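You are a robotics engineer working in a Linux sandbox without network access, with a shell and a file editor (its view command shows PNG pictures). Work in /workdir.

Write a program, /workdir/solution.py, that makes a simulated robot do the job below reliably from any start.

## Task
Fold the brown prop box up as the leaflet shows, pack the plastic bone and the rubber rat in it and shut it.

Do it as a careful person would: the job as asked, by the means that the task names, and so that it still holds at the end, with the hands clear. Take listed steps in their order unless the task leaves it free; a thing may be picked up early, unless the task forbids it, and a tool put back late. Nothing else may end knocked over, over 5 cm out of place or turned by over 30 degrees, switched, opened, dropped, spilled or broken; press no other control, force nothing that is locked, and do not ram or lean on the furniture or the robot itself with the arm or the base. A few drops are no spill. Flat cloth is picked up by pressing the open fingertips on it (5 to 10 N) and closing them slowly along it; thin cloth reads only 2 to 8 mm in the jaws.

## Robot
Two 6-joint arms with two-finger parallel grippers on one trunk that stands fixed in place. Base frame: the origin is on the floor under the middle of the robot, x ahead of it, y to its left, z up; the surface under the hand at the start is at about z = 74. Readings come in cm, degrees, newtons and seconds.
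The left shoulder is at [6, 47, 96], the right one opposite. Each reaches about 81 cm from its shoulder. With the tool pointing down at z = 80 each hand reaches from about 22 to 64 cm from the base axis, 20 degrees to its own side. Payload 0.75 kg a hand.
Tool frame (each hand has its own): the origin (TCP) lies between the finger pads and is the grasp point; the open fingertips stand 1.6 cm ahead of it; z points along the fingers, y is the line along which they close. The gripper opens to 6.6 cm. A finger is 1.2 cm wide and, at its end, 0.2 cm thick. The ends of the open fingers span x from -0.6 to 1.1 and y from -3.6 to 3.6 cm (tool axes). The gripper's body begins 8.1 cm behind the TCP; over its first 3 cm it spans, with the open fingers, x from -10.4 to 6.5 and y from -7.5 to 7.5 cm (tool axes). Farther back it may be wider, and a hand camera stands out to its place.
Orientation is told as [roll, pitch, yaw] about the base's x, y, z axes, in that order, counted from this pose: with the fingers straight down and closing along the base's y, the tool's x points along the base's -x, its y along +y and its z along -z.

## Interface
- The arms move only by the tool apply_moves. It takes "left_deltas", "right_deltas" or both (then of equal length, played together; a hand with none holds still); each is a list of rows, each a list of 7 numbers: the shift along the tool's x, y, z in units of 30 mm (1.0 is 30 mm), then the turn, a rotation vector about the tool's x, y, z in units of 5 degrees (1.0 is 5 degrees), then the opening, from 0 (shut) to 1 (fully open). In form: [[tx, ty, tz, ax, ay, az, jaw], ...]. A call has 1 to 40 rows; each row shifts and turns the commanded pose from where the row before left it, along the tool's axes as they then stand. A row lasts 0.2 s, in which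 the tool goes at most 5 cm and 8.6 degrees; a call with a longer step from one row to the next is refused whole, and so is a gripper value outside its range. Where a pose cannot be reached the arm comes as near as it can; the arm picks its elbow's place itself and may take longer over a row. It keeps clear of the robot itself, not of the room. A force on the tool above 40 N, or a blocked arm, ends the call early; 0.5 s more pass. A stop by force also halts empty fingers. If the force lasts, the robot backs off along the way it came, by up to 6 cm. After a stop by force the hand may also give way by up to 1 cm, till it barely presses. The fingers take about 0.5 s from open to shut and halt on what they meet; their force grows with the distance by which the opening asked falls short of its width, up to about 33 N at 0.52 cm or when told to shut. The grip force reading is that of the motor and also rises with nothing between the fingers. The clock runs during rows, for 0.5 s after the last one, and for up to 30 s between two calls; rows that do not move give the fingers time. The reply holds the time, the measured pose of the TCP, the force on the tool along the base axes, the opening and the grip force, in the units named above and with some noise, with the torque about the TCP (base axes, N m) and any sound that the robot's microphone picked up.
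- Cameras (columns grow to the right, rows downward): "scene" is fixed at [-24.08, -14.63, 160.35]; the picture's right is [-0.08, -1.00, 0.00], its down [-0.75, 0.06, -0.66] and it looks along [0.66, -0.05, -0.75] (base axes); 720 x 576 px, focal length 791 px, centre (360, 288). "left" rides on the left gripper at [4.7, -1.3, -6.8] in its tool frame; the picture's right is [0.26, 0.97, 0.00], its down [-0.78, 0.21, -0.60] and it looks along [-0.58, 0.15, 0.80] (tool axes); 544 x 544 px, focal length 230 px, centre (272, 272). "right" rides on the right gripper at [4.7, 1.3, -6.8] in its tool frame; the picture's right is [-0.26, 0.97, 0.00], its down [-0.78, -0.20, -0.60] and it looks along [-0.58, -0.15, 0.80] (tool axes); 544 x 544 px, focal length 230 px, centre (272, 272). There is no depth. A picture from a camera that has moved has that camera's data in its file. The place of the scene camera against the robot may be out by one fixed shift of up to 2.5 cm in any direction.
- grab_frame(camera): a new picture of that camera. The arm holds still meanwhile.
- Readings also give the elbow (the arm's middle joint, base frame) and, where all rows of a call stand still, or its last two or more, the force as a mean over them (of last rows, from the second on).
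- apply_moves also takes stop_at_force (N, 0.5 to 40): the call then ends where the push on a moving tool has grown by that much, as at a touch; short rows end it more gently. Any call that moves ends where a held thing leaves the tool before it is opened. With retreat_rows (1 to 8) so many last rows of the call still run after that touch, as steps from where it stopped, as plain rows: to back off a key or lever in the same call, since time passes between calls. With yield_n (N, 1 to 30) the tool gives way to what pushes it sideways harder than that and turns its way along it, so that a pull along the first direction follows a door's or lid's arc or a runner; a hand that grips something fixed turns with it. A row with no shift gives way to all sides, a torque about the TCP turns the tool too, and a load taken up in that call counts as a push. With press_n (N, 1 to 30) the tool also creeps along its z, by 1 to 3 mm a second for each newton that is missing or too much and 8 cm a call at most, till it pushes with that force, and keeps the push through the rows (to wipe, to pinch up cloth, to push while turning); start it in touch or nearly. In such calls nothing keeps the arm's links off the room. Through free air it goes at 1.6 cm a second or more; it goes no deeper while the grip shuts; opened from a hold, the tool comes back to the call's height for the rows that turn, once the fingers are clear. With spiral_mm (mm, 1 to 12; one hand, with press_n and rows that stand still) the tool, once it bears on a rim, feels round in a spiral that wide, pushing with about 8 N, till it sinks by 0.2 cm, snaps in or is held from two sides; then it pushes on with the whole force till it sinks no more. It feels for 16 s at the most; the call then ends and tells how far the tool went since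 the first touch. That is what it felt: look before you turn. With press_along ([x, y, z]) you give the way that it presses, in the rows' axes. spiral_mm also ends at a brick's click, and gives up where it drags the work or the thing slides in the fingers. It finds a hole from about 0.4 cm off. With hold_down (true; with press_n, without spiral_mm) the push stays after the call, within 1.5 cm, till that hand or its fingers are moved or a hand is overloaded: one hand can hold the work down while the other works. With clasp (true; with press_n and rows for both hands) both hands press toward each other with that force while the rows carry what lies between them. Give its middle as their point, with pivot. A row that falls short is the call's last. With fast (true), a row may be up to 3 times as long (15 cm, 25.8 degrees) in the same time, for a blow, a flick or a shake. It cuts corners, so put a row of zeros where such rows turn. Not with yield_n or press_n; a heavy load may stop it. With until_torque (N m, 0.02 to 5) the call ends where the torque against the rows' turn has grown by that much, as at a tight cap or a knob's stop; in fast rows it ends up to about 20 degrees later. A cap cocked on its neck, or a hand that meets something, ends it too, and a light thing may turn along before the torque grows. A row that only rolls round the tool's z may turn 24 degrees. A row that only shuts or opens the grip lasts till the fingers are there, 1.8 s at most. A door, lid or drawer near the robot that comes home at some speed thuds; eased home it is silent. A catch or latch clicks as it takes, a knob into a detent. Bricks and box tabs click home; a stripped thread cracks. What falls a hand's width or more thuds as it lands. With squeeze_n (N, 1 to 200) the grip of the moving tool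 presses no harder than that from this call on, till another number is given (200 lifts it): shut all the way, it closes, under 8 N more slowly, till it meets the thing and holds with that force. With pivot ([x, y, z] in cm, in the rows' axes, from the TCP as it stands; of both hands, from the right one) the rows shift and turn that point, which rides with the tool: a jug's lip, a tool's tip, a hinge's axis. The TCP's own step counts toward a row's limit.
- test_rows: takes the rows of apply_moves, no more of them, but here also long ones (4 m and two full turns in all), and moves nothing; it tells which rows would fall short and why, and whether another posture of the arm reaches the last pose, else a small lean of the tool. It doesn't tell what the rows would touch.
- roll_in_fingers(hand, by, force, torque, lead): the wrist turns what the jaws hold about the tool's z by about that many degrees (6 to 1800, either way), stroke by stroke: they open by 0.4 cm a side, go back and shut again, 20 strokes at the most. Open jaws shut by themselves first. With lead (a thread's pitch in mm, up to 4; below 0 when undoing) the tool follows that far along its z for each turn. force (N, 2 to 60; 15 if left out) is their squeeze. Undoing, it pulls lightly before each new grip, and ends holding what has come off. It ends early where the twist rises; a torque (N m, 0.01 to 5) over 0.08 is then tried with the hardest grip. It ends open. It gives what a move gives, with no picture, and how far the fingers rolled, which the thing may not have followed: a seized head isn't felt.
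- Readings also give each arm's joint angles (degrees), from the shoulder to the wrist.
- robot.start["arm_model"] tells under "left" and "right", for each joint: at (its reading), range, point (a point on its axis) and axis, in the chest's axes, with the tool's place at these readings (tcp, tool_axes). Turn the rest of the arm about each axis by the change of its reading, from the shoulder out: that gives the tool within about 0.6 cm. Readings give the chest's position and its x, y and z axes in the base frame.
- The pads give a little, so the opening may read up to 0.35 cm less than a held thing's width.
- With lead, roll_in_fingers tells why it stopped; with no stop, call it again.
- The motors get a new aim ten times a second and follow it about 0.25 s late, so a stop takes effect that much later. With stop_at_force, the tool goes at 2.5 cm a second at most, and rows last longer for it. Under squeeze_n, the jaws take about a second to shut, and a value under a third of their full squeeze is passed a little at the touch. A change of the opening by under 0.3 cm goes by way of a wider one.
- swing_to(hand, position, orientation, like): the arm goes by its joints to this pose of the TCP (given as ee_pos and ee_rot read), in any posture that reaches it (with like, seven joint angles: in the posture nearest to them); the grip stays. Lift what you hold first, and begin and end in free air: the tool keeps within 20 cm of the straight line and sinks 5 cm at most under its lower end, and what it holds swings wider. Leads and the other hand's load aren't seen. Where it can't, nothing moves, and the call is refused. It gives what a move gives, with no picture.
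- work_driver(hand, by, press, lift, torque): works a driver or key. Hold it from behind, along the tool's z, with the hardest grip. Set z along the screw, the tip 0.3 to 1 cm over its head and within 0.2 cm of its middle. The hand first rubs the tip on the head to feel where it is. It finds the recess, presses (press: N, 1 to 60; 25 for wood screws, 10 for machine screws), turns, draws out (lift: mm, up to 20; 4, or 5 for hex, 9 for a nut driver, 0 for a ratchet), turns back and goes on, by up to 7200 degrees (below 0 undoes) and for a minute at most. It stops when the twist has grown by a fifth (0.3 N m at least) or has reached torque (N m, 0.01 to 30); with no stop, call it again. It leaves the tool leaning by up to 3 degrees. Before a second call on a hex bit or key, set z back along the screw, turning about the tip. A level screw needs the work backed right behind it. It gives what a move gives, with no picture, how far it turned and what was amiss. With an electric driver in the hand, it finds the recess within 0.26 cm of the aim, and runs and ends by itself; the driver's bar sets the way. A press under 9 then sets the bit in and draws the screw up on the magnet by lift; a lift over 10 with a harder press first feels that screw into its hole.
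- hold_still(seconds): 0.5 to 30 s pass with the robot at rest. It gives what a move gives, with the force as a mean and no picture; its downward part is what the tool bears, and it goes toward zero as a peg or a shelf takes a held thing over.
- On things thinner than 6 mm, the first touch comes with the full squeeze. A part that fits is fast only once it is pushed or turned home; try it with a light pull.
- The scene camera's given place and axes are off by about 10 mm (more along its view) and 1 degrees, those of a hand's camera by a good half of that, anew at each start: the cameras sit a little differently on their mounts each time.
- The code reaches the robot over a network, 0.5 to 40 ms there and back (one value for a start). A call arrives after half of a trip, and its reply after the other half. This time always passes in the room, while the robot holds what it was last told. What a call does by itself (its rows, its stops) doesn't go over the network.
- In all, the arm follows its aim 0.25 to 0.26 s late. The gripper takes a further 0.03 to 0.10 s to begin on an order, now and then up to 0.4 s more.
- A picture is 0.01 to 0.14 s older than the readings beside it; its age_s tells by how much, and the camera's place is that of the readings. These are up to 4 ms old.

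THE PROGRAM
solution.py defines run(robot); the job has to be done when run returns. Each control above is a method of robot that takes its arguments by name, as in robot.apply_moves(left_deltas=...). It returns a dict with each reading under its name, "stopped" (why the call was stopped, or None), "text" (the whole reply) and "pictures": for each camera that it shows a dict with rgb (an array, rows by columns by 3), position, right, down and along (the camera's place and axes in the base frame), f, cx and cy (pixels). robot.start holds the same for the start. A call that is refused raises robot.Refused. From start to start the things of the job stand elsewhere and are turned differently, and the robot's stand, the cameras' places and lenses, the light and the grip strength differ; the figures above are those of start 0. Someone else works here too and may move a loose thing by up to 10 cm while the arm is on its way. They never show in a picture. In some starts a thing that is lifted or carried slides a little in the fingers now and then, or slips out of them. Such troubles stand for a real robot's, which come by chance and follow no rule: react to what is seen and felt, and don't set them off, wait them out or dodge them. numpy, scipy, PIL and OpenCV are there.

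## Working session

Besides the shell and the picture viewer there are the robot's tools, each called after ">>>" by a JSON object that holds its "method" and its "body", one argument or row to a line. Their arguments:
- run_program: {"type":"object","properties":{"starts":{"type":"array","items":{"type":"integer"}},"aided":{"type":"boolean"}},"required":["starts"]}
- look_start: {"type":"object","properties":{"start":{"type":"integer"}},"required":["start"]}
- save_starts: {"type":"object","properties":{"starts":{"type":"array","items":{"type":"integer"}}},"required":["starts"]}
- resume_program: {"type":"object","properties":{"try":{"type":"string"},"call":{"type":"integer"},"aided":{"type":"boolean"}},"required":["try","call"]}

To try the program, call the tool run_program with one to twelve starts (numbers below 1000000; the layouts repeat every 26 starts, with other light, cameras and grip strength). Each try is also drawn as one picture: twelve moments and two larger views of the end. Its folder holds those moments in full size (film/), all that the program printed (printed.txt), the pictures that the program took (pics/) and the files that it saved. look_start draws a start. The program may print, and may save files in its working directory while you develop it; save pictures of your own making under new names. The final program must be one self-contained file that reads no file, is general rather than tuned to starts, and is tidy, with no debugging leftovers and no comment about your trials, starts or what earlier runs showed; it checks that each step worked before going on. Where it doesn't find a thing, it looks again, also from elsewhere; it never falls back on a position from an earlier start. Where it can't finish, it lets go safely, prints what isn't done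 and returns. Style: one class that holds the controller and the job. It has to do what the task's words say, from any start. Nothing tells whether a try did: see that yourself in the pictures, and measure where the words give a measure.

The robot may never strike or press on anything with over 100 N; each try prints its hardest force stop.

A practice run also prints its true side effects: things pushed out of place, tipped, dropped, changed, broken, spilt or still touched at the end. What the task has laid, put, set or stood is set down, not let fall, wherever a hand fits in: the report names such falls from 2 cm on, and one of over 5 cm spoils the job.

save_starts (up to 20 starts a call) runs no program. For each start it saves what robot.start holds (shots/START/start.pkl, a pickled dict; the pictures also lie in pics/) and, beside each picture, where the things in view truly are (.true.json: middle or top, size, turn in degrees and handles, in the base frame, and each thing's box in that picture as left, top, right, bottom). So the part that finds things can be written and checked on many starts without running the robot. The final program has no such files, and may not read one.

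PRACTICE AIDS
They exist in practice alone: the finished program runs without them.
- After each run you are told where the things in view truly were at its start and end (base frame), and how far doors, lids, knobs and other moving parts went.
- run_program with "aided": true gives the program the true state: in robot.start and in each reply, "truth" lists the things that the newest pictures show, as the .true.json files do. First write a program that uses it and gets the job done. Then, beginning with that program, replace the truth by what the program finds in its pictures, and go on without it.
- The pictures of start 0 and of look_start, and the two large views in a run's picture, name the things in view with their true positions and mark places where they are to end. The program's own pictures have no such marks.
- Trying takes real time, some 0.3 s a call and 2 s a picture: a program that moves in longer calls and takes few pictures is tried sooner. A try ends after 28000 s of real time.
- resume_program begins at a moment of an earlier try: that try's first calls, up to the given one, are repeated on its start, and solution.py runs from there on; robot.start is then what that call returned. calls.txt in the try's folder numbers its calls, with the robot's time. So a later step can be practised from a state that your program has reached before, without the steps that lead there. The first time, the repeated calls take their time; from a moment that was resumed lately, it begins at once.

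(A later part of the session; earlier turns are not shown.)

View /workdir/v/a.png

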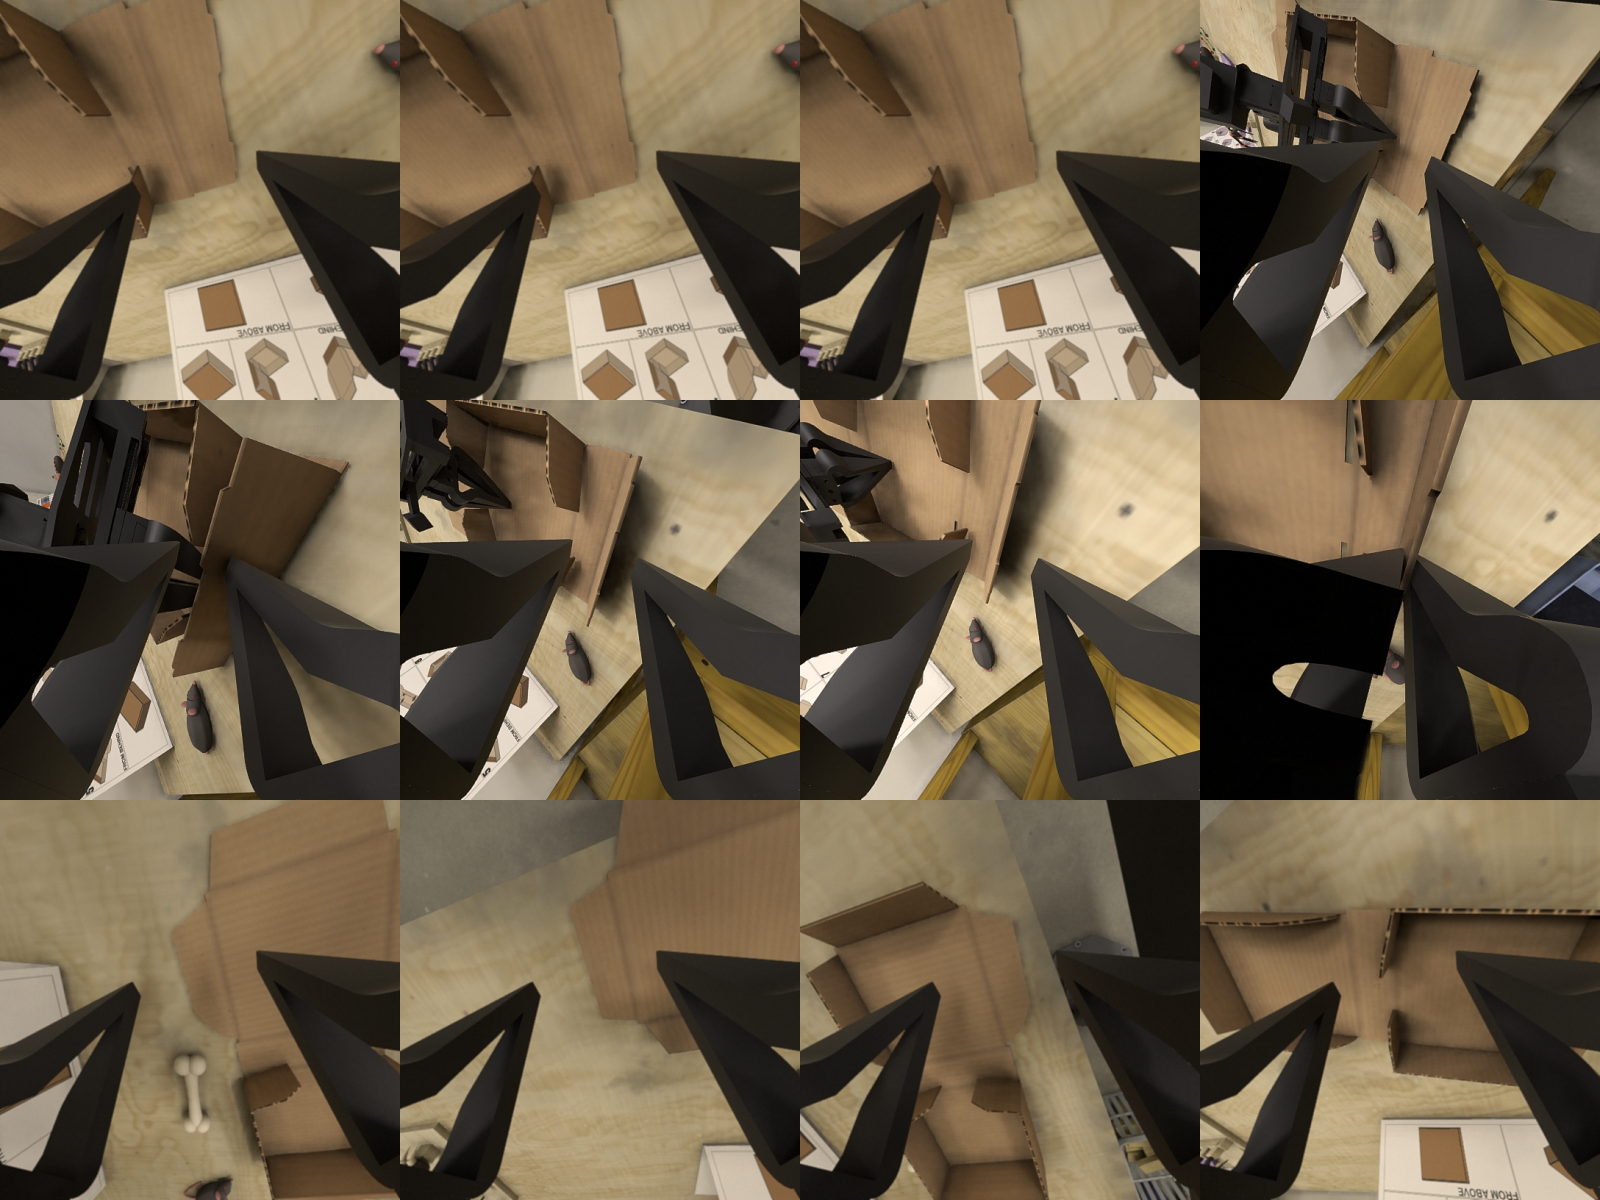

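```bash
cd /workdir; ls; ls dev; wc -l dev/*.py; cat m2.sh
```

```text
__pycache__
ang.sh
dev
fake.py
geo.py
leaf.py
lg.sh
m2.sh
maps.py
mk.sh
outline.py
pics
r1.py
r2.py
r3.py
r4.py
r5.py
r6.py
r7.py
r8.py
rec.py
rep.py
runs
shots
solution.py
start0
t.py
t1.py
t10.py
t11.py
t12.py
t13.py
t14.py
t15.py
t16.py
t17.py
t2.py
t3.py
t4.py
t5.py
t6.py
t7.py
t8.py
t9.py
v
ctl2.py
e1.py
e10.py
e11.py
e12.py
e13.py
e14.py
e15.py
e16.py
e17.py
e18.py
e19.py
e2.py
e20.py
e21.py
e22.py
e23.py
e24.py
e25.py
e26.py
e27.py
e28.py
e29.py
e3.py
e30.py
e31.py
e32.py
e33.py
e4.py
e5.py
e6.py
e7.py
e8.py
e9.py
est0.py
fit0.py
lib0.py
lib1.py
lib2.py
model.py
ops.py
ops10.py
ops11.py
ops12.py
ops13.py
ops14.py
ops15.py
ops16.py
ops17.py
ops18.py
ops2.py
ops3.py
ops4.py
ops5.py
ops6.py
ops7.py
ops8.py
ops9.py
    51 dev/ctl2.py
    18 dev/e1.py
    36 dev/e10.py
    19 dev/e11.py
    17 dev/e12.py
    41 dev/e13.py
    27 dev/e14.py
    18 dev/e15.py
     7 dev/e16.py
     7 dev/e17.py
    11 dev/e18.py
     9 dev/e19.py
    13 dev/e2.py
    13 dev/e20.py
     6 dev/e21.py
    17 dev/e22.py
     7 dev/e23.py
     9 dev/e24.py
    10 dev/e25.py
     6 dev/e26.py
    22 dev/e27.py
    11 dev/e28.py
    19 dev/e29.py
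    21 dev/e3.py
    10 dev/e30.py
    11 dev/e31.py
     8 dev/e32.py
    14 dev/e33.py
    22 dev/e4.py
    27 dev/e5.py
    29 dev/e6.py
    27 dev/e7.py
    37 dev/e8.py
     8 dev/e9.py
    82 dev/est0.py
    71 dev/fit0.py
    48 dev/lib0.py
    86 dev/lib1.py
   111 dev/lib2.py
    43 dev/model.py
    59 dev/ops.py
    87 dev/ops10.py
    27 dev/ops11.py
    67 dev/ops12.py
    26 dev/ops13.py
    40 dev/ops14.py
    45 dev/ops15.py
    47 dev/ops16.py
    32 dev/ops17.py
    34 dev/ops18.py
    21 dev/ops2.py
    73 dev/ops3.py
    42 dev/ops4.py
    57 dev/ops5.py
    36 dev/ops6.py
    46 dev/ops7.py
    46 dev/ops8.py
    50 dev/ops9.py
  1884 total
#!/bin/sh
./mk.sh dev/ctl2.py dev/ops3.py dev/ops4.py dev/ops5.py dev/ops6.py dev/ops7.py dev/ops9.py dev/ops10.py dev/ops12.py dev/ops13.py dev/ops14.py "$@"
```

```bash
cd /workdir; cat dev/model.py dev/lib1.py dev/est0.py
```

```text
import numpy as np, cv2
from scipy.spatial.transform import Rotation as Rot
def RV(v): return Rot.from_rotvec(np.radians(v)).as_matrix()
def VR(R): return np.degrees(Rot.from_matrix(R).as_rotvec())
def A(*a): return np.array(a,float)
def mirror(p): return [(-x,y) for x,y in p][::-1]
SIDE=[(8.15,-8.32),(13.05,-8.32),(13.05,8.33),(8.15,8.33)]
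FEAR=[(8.42,8.33),(12.92,8.33),(12.92,11.9),(11.9,14.28),(8.42,14.28)]
BEAR=[(8.42,-8.32),(8.42,-14.0),(11.9,-14.0),(12.92,-12.0),(12.92,-8.32)]
WING=[(7.7,-14.3),(7.7,-29.3),(11.68,-27.75),(11.68,-18.85),(10.25,-16.5),(8.75,-14.9)]
PANELS={
 'base':(None,None,None,[(-8.15,-8.65),(8.15,-8.65),(8.15,8.67),(-8.15,8.67)]),
 'left side':('base',(8.15,0),(0,-1),SIDE),
 'right side':('base',(-8.15,0),(0,1),mirror(SIDE)),
 'left front ear':('left side',(0,8.33),(1,0),FEAR),
 'right front ear':('right side',(0,8.33),(1,0),mirror(FEAR)),
 'left back ear':('left side',(0,-8.32),(-1,0),BEAR),
 'right back ear':('right side',(0,-8.32),(-1,0),mirror(BEAR)),
 'front wall':('base',(0,8.67),(1,0),[(-8.15,8.67),(8.15,8.67),(8.15,13.56),(-8.15,13.56)]),
 'wall top':('front wall',(0,13.56),(1,0),[(-7.85,13.56),(7.85,13.56),(7.85,14.24),(-7.85,14.24)]),
 'inner wall':('wall top',(0,14.24),(1,0),[(-7.85,14.24),(7.85,14.24),(7.66,18.82),(6.1,18.82),(6.1,19.1),(2.85,19.1),(2.85,18.82),(-2.85,18.82),(-2.85,19.1),(-6.1,19.1),(-6.1,18.82),(-7.66,18.82)]),
 'back wall':('base',(0,-8.65),(-1,0),[(-8.15,-13.55),(8.15,-13.55),(8.15,-8.65),(-8.15,-8.65)]),
 'lid':('back wall',(0,-13.55),(-1,0),[(-7.7,-29.84),(7.7,-29.84),(7.7,-13.55),(-7.7,-13.55)]),
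 'left lid wing':('lid',(7.7,0),(0,-1),WING),
 'right lid wing':('lid',(-7.7,0),(0,1),mirror(WING)),
 'lid flap':('lid',(0,-29.84),(-1,0),[(-5.95,-33.95),(5.95,-33.95),(6.96,-29.84),(-6.96,-29.84)]),
}
def panel_frames(ang):
    T={'base':(np.eye(3),A(0,0,0.15))}
    for n,(par,piv,ax,_) in PANELS.items():
        if par:
            R,t=T[par]; Q=RV(A(*ax,0)*ang.get(n,0)); p=A(*piv,0)
            T[n]=(R@Q,t+R@(p-Q@p))
    return T
def draw(rgb,Rc,c,o,F,ang,f=230.1,cx=272,cy=272,col=(0,255,0),s=1):
    T=panel_frames(ang)
    for n,(par,piv,ax,poly) in PANELS.items():
        R,t=T[n]; P=np.array([(x,y,.15) for x,y in poly]); P=np.concatenate([np.linspace(P[i],P[(i+1)%len(P)],12) for i in range(len(P))])
        Q=((P@R.T+t)@F.T+o-c)@Rc.T
        ok=Q[:,2]>1; uv=((Q[:,:2]/np.maximum(Q[:,2:],1)*f+[cx,cy])*s-.5)
        for i in range(len(P)-1):
            if ok[i] and ok[i+1]: cv2.line(rgb,tuple((uv[i]*16).astype(int).tolist()),tuple((uv[i+1]*16).astype(int).tolist()),col,1,cv2.LINE_AA,4)
    return rgb
import numpy as np, pickle, time, cv2, os
from scipy.spatial.transform import Rotation as Rot
np.set_printoptions(precision=2,suppress=True,linewidth=170)
R0=np.diag([-1.,1,-1]); CT=np.array([[0,0,1],[0,1,0],[-1,0,0.]])
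def rot(rpy): return Rot.from_euler('xyz',rpy,degrees=True).as_matrix()@R0
def rpy(R): return Rot.from_matrix(R@R0).as_euler('xyz',degrees=True)
def RV(v): return cv2.Rodrigues(np.radians(np.array(v,float)))[0]
def VR(R): return np.degrees(Rot.from_matrix(R).as_rotvec())
def A(*a): return np.array(a,float)
def unit(v): v=np.array(v,float); return v/np.linalg.norm(v)
def RX(a): return RV([a,0,0])
def RY(a): return RV([0,a,0])
def RZ(a): return RV([0,0,a])
SG={'left':-1,'right':1}; L1,L2,L3,EL=30.59,30.0,19.97,78.69
LIM=np.array([[-175,175],[-104,70],[2,178],[-175,175],[-105,126],[-175,175.]])
def shoulder(h): return A(6,-47*SG[h],96.01)
def fk(h,q):
    Ra=RZ(q[0]); e=shoulder(h)+L1*(Ra@RY(q[1]-EL))[:,0]; Rf=Ra@RY(q[1]+q[2]-90); w=e+L2*Rf[:,0]
    R4=Rf@RX(q[3]); R5=R4@RY(q[4]); R=R5@RX(q[5])@CT
    return w+L3*R[:,2],R,np.array([[0,0,1],Ra[:,1],Ra[:,1],Rf[:,0],R4[:,1],R5[:,0]]),np.array([shoulder(h),shoulder(h),e,w,w,w])
def ik(h,p,R,near=None):
    d=p-L3*R[:,2]-shoulder(h); r=np.linalg.norm(d)
    if r>L1+L2-.02: return None
    el=np.degrees(np.arcsin(d[2]/r)+np.arccos((L1**2+r*r-L2**2)/(2*L1*r))); bend=np.degrees(np.arccos((r*r-L1**2-L2**2)/(2*L1*L2)))
    q=A(np.degrees(np.arctan2(d[1],d[0])),EL-el,bend+90-EL,0,0,0)
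    M=(RZ(q[0])@RY(q[1]+q[2]-90)).T@R@CT.T
    q[3:]=np.degrees([np.arctan2(M[1,0],-M[2,0]),np.arccos(np.clip(M[0,0],-1,1)),np.arctan2(M[0,1],M[0,2])])
    if near is not None:
        alt=q*[1,1,1,1,-1,1]+[0,0,0,180,0,180]
        c=[near+(x-near+180)%360-180 for x in (q,alt)]
        q=min(c,key=lambda x:abs(x-near).sum())
    return q
def margin(q): return -99 if q is None else min((q-LIM[:,0]).min(),(LIM[:,1]-q).min())
def readq(h,r):
    s=SG[h]; q=np.array(r[h+'_joint angles'])[[0,1,3,4,5,6]]*[s,1,1,s,1,s]
    k=ik(h,np.array(r[h+'_ee_pos']),rot(r[h+'_ee_rot']),q)
    return q if k is None or abs(k-q).max()>3 else k
STD=('clock','ee_pos','ee_rot','force','torque','grip_width','grip_force','joint angles','elbow','chest position','chest axes','mean force')
class Bot:
    def __init__(s,robot):
        s.r=robot; s.last=robot.start; s.log=[]; s.T={}; s.out=open('log.txt','w'); s.calls=0
        s.q={h:readq(h,s.last) for h in SG}
        s.cmd={h:s.meas(h) for h in SG}
        s.jaw={h:min(1,s.last[h+'_grip_width']/6.59) for h in SG}
        s.note(robot.start)
    def say(s,*a): print(*a,file=s.out,flush=True)
    def note(s,r):
        for t in r.get('truth',[]): s.T[t['name'].replace('brown prop box ','')]=t
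    def meas(s,h): return np.array(s.last[h+'_ee_pos']),rot(s.last[h+'_ee_rot'])
    def rows(s,h,wps,jaw,step,rstep):
        p0,Ra=s.cmd[h]; rows=[]
        for p,R in wps:
            p=np.array(p,float); rv=VR(Ra.T@R)
            n=int(max(1,np.ceil(np.linalg.norm(p-p0)/step-1e-6),np.ceil(np.linalg.norm(rv)/rstep-1e-6)))
            for i in range(n):
                rows.append([float(x) for x in list(Ra.T@(p-p0)/n/3)+list(rv/n/5)+[jaw]])
                Ra=Ra@RV(rv/n)
                q=ik(h,p0+(p-p0)*(i+1)/n,Ra,s.q[h])
                if margin(q)<1: s.say('UNREACHABLE',h,p,q)
                else: s.q[h]=q
            p0=p;Ra=R
        s.cmd[h]=(p0,Ra)
        return rows
    def path(s,h,wps,jaw=None,step=3,rstep=8,quiet=False,**kw):
        if jaw is not None: s.jaw[h]=jaw
        rows=s.rows(h,wps,s.jaw[h],step,rstep)
        for i in range(0,len(rows),40):
            r=s.r.apply_moves(**{h+'_deltas':rows[i:i+40]},**kw); s.last=r; s.note(r); s.calls+=1
            if r['stopped']: break
        p,R=s.meas(h)
        extra=[l for l in r['text'].split('\n') if l.split(':')[0].replace('left_','').replace('right_','') not in STD and 'allow a turn' not in l]
        if not quiet or extra: s.say(f"#{s.calls} {r['clock']:.1f}",h[0],'cmd',s.cmd[h][0],'err',p-s.cmd[h][0],VR(R@s.cmd[h][1].T).round(1),'F',r[h+'_force'],extra or '')
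        if r['stopped'] or 'out of reach' in r['text']: s.cmd[h]=(p,R); s.q[h]=readq(h,r)
        return r
    def go(s,h,p,R=None,**kw): return s.path(h,[(p,s.cmd[h][1] if R is None else R)],**kw)
    def travel(s,h,p,R,zmin=None,**kw):
        q0=s.q[h]; q1=ik(h,p,R); n=int(abs(q1-q0).max()/5)+1
        wps=[fk(h,q0+(q1-q0)*(i+1)/n)[:2] for i in range(n)]
        return s.path(h,wps,**kw)
    def pic(s,cam,tag=''):
        r=s.r.grab_frame(camera=cam); s.note(r); s.calls+=1
        s.log.append(dict(tag=tag,cam=cam,pic=r['pictures'][cam],read={k:v for k,v in s.last.items() if k not in('pictures','text','truth')},truth=dict(s.T),cmd=dict(s.cmd)))
        return r['pictures'][cam]
    def save(s): pickle.dump(s.log,open('log.pkl','wb'))
    def frame(s):
        b=s.T['brown prop box']; return A(*b['centre'][:2],74),RZ(b['yaw']+180)
CAMP={'left':A(4.7,-1.3,-6.8),'right':A(4.7,1.3,-6.8)}
TIP=A(.25,0,1.6)
NA=30
ARM_SD=A(*[1,1,1,1.5,2.5,1.5],*[.5]*3,*[.6]*3,*[.08,.15,1,1],*[.3]*8,*[.15]*6)
def arm_true(h,q,x,want_j=False):
    p,R,ax,pt=fk(h,q); n=np.cross; up=unit(pt[2]-pt[1])
    ms=[(0.8,pt[1]+up*21,1),(0.32,(pt[2]+pt[3])/2,2),(0.41,pt[3]-ax[3]*4,3),(0.72,p-R[:,2]*11.5,5)]
    tau=A(*[sum(m*.0981*ax[j]@n(c-pt[j],[0,0,-1]) for m,c,k in ms if k>=j) for j in range(1,5)])-[8,3.4,0,0]
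    p,R,ax,pt=fk(h,q+x[:6])
    scr=lambda ax,pt:np.vstack([n(ax,p-pt).T*np.pi/180,np.array(ax).T])
    Jq=scr(ax,pt)
    Ja=scr(np.array([[1,0,0],[0,1,0],n(ax[0],ax[1]),up,n(up,ax[1]),n(ax[2],ax[3]),n(ax[3],ax[4]),n(ax[4],ax[5])]),pt[[0,0,1,2,2,2,3,3]])
    Jt=np.vstack([np.array([[1,0,0],[0,1,0],[0,0,1],up,ax[3],ax[1]]).T,np.zeros((3,6))])
    J=np.hstack([Jq,np.zeros((6,6)),Jq[:,1:5]*tau,Ja,Jt]); d=J[:,12:]@x[12:]
    return (p+d[:3],RV(d[3:])@R,J) if want_j else (p+d[:3],RV(d[3:])@R)
class Est:
    def __init__(s,o,yaw):
        s.x=np.zeros(2*NA+3); s.x[-3:]=[o[0],o[1],yaw]; s.P=np.diag(np.r_[ARM_SD,ARM_SD,.05,.05,.1]**2)
    def sl(s,h): return slice(0,NA) if h=='left' else slice(NA,2*NA)
    def box(s): return A(*s.x[-3:-1],74),RZ(s.x[-1])
    def camera(s,h,pic,read):
        x=s.x[s.sl(h)]; q=readq(h,read); p0,Rr=fk(h,q)[:2]; p,R,J=arm_true(h,q,x,True)
        Rc=np.array([pic['right'],pic['down'],pic['along']]).T
        c=p+R@(Rr.T@(pic['position']-p0)+x[6:9]); Rc=R@RV(x[9:12])@Rr.T@Rc
        u,_,vt=np.linalg.svd(Rc); Rc=u@vt
        J[:3]+=np.cross(J[3:].T,c-p).T*np.pi/180; J[:3,6:9]=R; J[3:,9:12]=R
        o,F=s.box(); G=np.zeros((6,len(s.x))); G[:,s.sl(h)]=J
        G[0,-3]=G[1,-2]=G[5,-1]=-1; G[:3,-1]=-np.cross([0,0,1],c-o)*np.pi/180
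        return Rc.T@F,F.T@(c-o),np.kron(np.eye(2),F.T)@G
    def update(s,h,pic,read):
        R,c,G=s.camera(h,pic,read); N=np.diag([.03**2]*3+[.07**2]*3)
        R1,c1,Hh,n,med=fit(pic,R,c)
        y=np.r_[c1-c,VR(R1.T@R)]
        if not n>80: return None
        Pi=np.diag([1/1.2**2]*3+[1/16]*3); C=np.linalg.inv(Hh+1e-3*np.eye(6)); y=C@(Hh+Pi)@y
        K=s.P@G.T@np.linalg.inv(G@s.P@G.T+C+N); s.x=s.x+K@y; s.P=s.P-K@G@s.P
        return n,y
def aim(z,y):
    z=unit(z); y=unit(y-z*(z@y)); return np.array([np.cross(y,z),y,z]).T
def lean(az,tilt): return A(np.sin(np.radians(tilt))*np.cos(np.radians(az)),np.sin(np.radians(tilt))*np.sin(np.radians(az)),-np.cos(np.radians(tilt)))
class Cal(Bot):
    def start_est(s):
        o,F=s.frame(); s.E=Est(o,s.T['brown prop box']['yaw']+180)
    def motor(s,h,p,R):
        x=s.E.x[s.E.sl(h)]; pm,Rm=p,R
        for i in range(3):
            q=ik(h,pm,Rm,s.q[h])
            if q is None: s.say('no ik',h,p); break
            pt,Rt=arm_true(h,q,x); pm=pm+p-pt; Rm=R@Rt.T@Rm
        return pm,Rm
    def true(s,h): return arm_true(h,readq(h,s.last),s.E.x[s.E.sl(h)])
    def W(s,h,pb,Rb,pt=TIP):
        o,F=s.E.box(); R=F@Rb; return s.motor(h,o+F@A(*pb)-R@pt,R)
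    def where(s,h,pt=TIP):
        o,F=s.E.box(); p,R=s.true(h); return F.T@(p+R@pt-o)
    def look(s,h):
        u=s.E.update(h,s.pic(h),s.last); s.say('look',h,u)
    def calibrate(s,h,n=7):
        o,F=s.E.box(); rng=np.random.default_rng(3); k=0
        while k<n:
            R=RV(rng.uniform(0,35)*unit([*rng.normal(size=2),0]))@rot([0,0,SG[h]*45+(k/(n-1)-.5)*200])
            look=R@A(-.35,0,.93)
            if look[2]>-.8: continue
            hgt=rng.uniform(8,14); tgt=o+F@A(rng.uniform(-8,4),rng.uniform(-10,12),0)
            p=tgt-look/abs(look[2])*hgt*.7; p[2]=74+hgt; q=ik(h,p,R)
            if margin(q)<8 or q[4]<25 or abs(q[3])>70 or q[2]<25 or p[0]<25: continue
            s.travel(h,p,R,jaw=1); s.look(h); k+=1
    def angles(s): return ' '.join(f"{''.join(w[0] for w in n.split())}={t['now']:.0f}" for n,t in s.T.items() if 'now' in t and abs(t['now'])>.5)+' box '+str(s.T['brown prop box']['centre'])+' '+str(s.T['brown prop box']['yaw'])+' t'+str(s.T['brown prop box']['tilt'])
    def store(s): pickle.dump(dict(x=s.E.x,P=s.E.P,cmd=s.cmd,q=s.q,jaw=s.jaw,T=s.T,calls=s.calls),open(f'state{s.calls}.pkl','wb'))
    def load(s,f):
        d=pickle.load(open(f,'rb')); s.E=Est([0,0],0); s.E.x,s.E.P,s.cmd,s.q,s.jaw,s.calls=d['x'],d['P'],d['cmd'],d['q'],d['jaw'],d['calls']; s.T={**d['T'],**s.T}
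    def to(s,h,pb,Rb,pt=TIP,fix=0,**kw):
        r=s.path(h,[s.W(h,pb,Rb,pt)],quiet=True,**kw)
        for i in range(fix):
            e=s.E.box()[1]@(A(*pb)-s.where(h,pt))
            if abs(e).max()<.07: break
            r=s.go(h,s.cmd[h][0]+e,quiet=True)
        s.say(f'#{s.calls}',h[0],'aim',A(*pb),'at',s.where(h,pt),'F',r[h+'_force'],s.angles())
        return r
def variant():
    d=os.path.dirname(os.getcwd()); n=os.path.basename(os.getcwd())
    return int(n.split('start')[1].split('_')[0])//26
```

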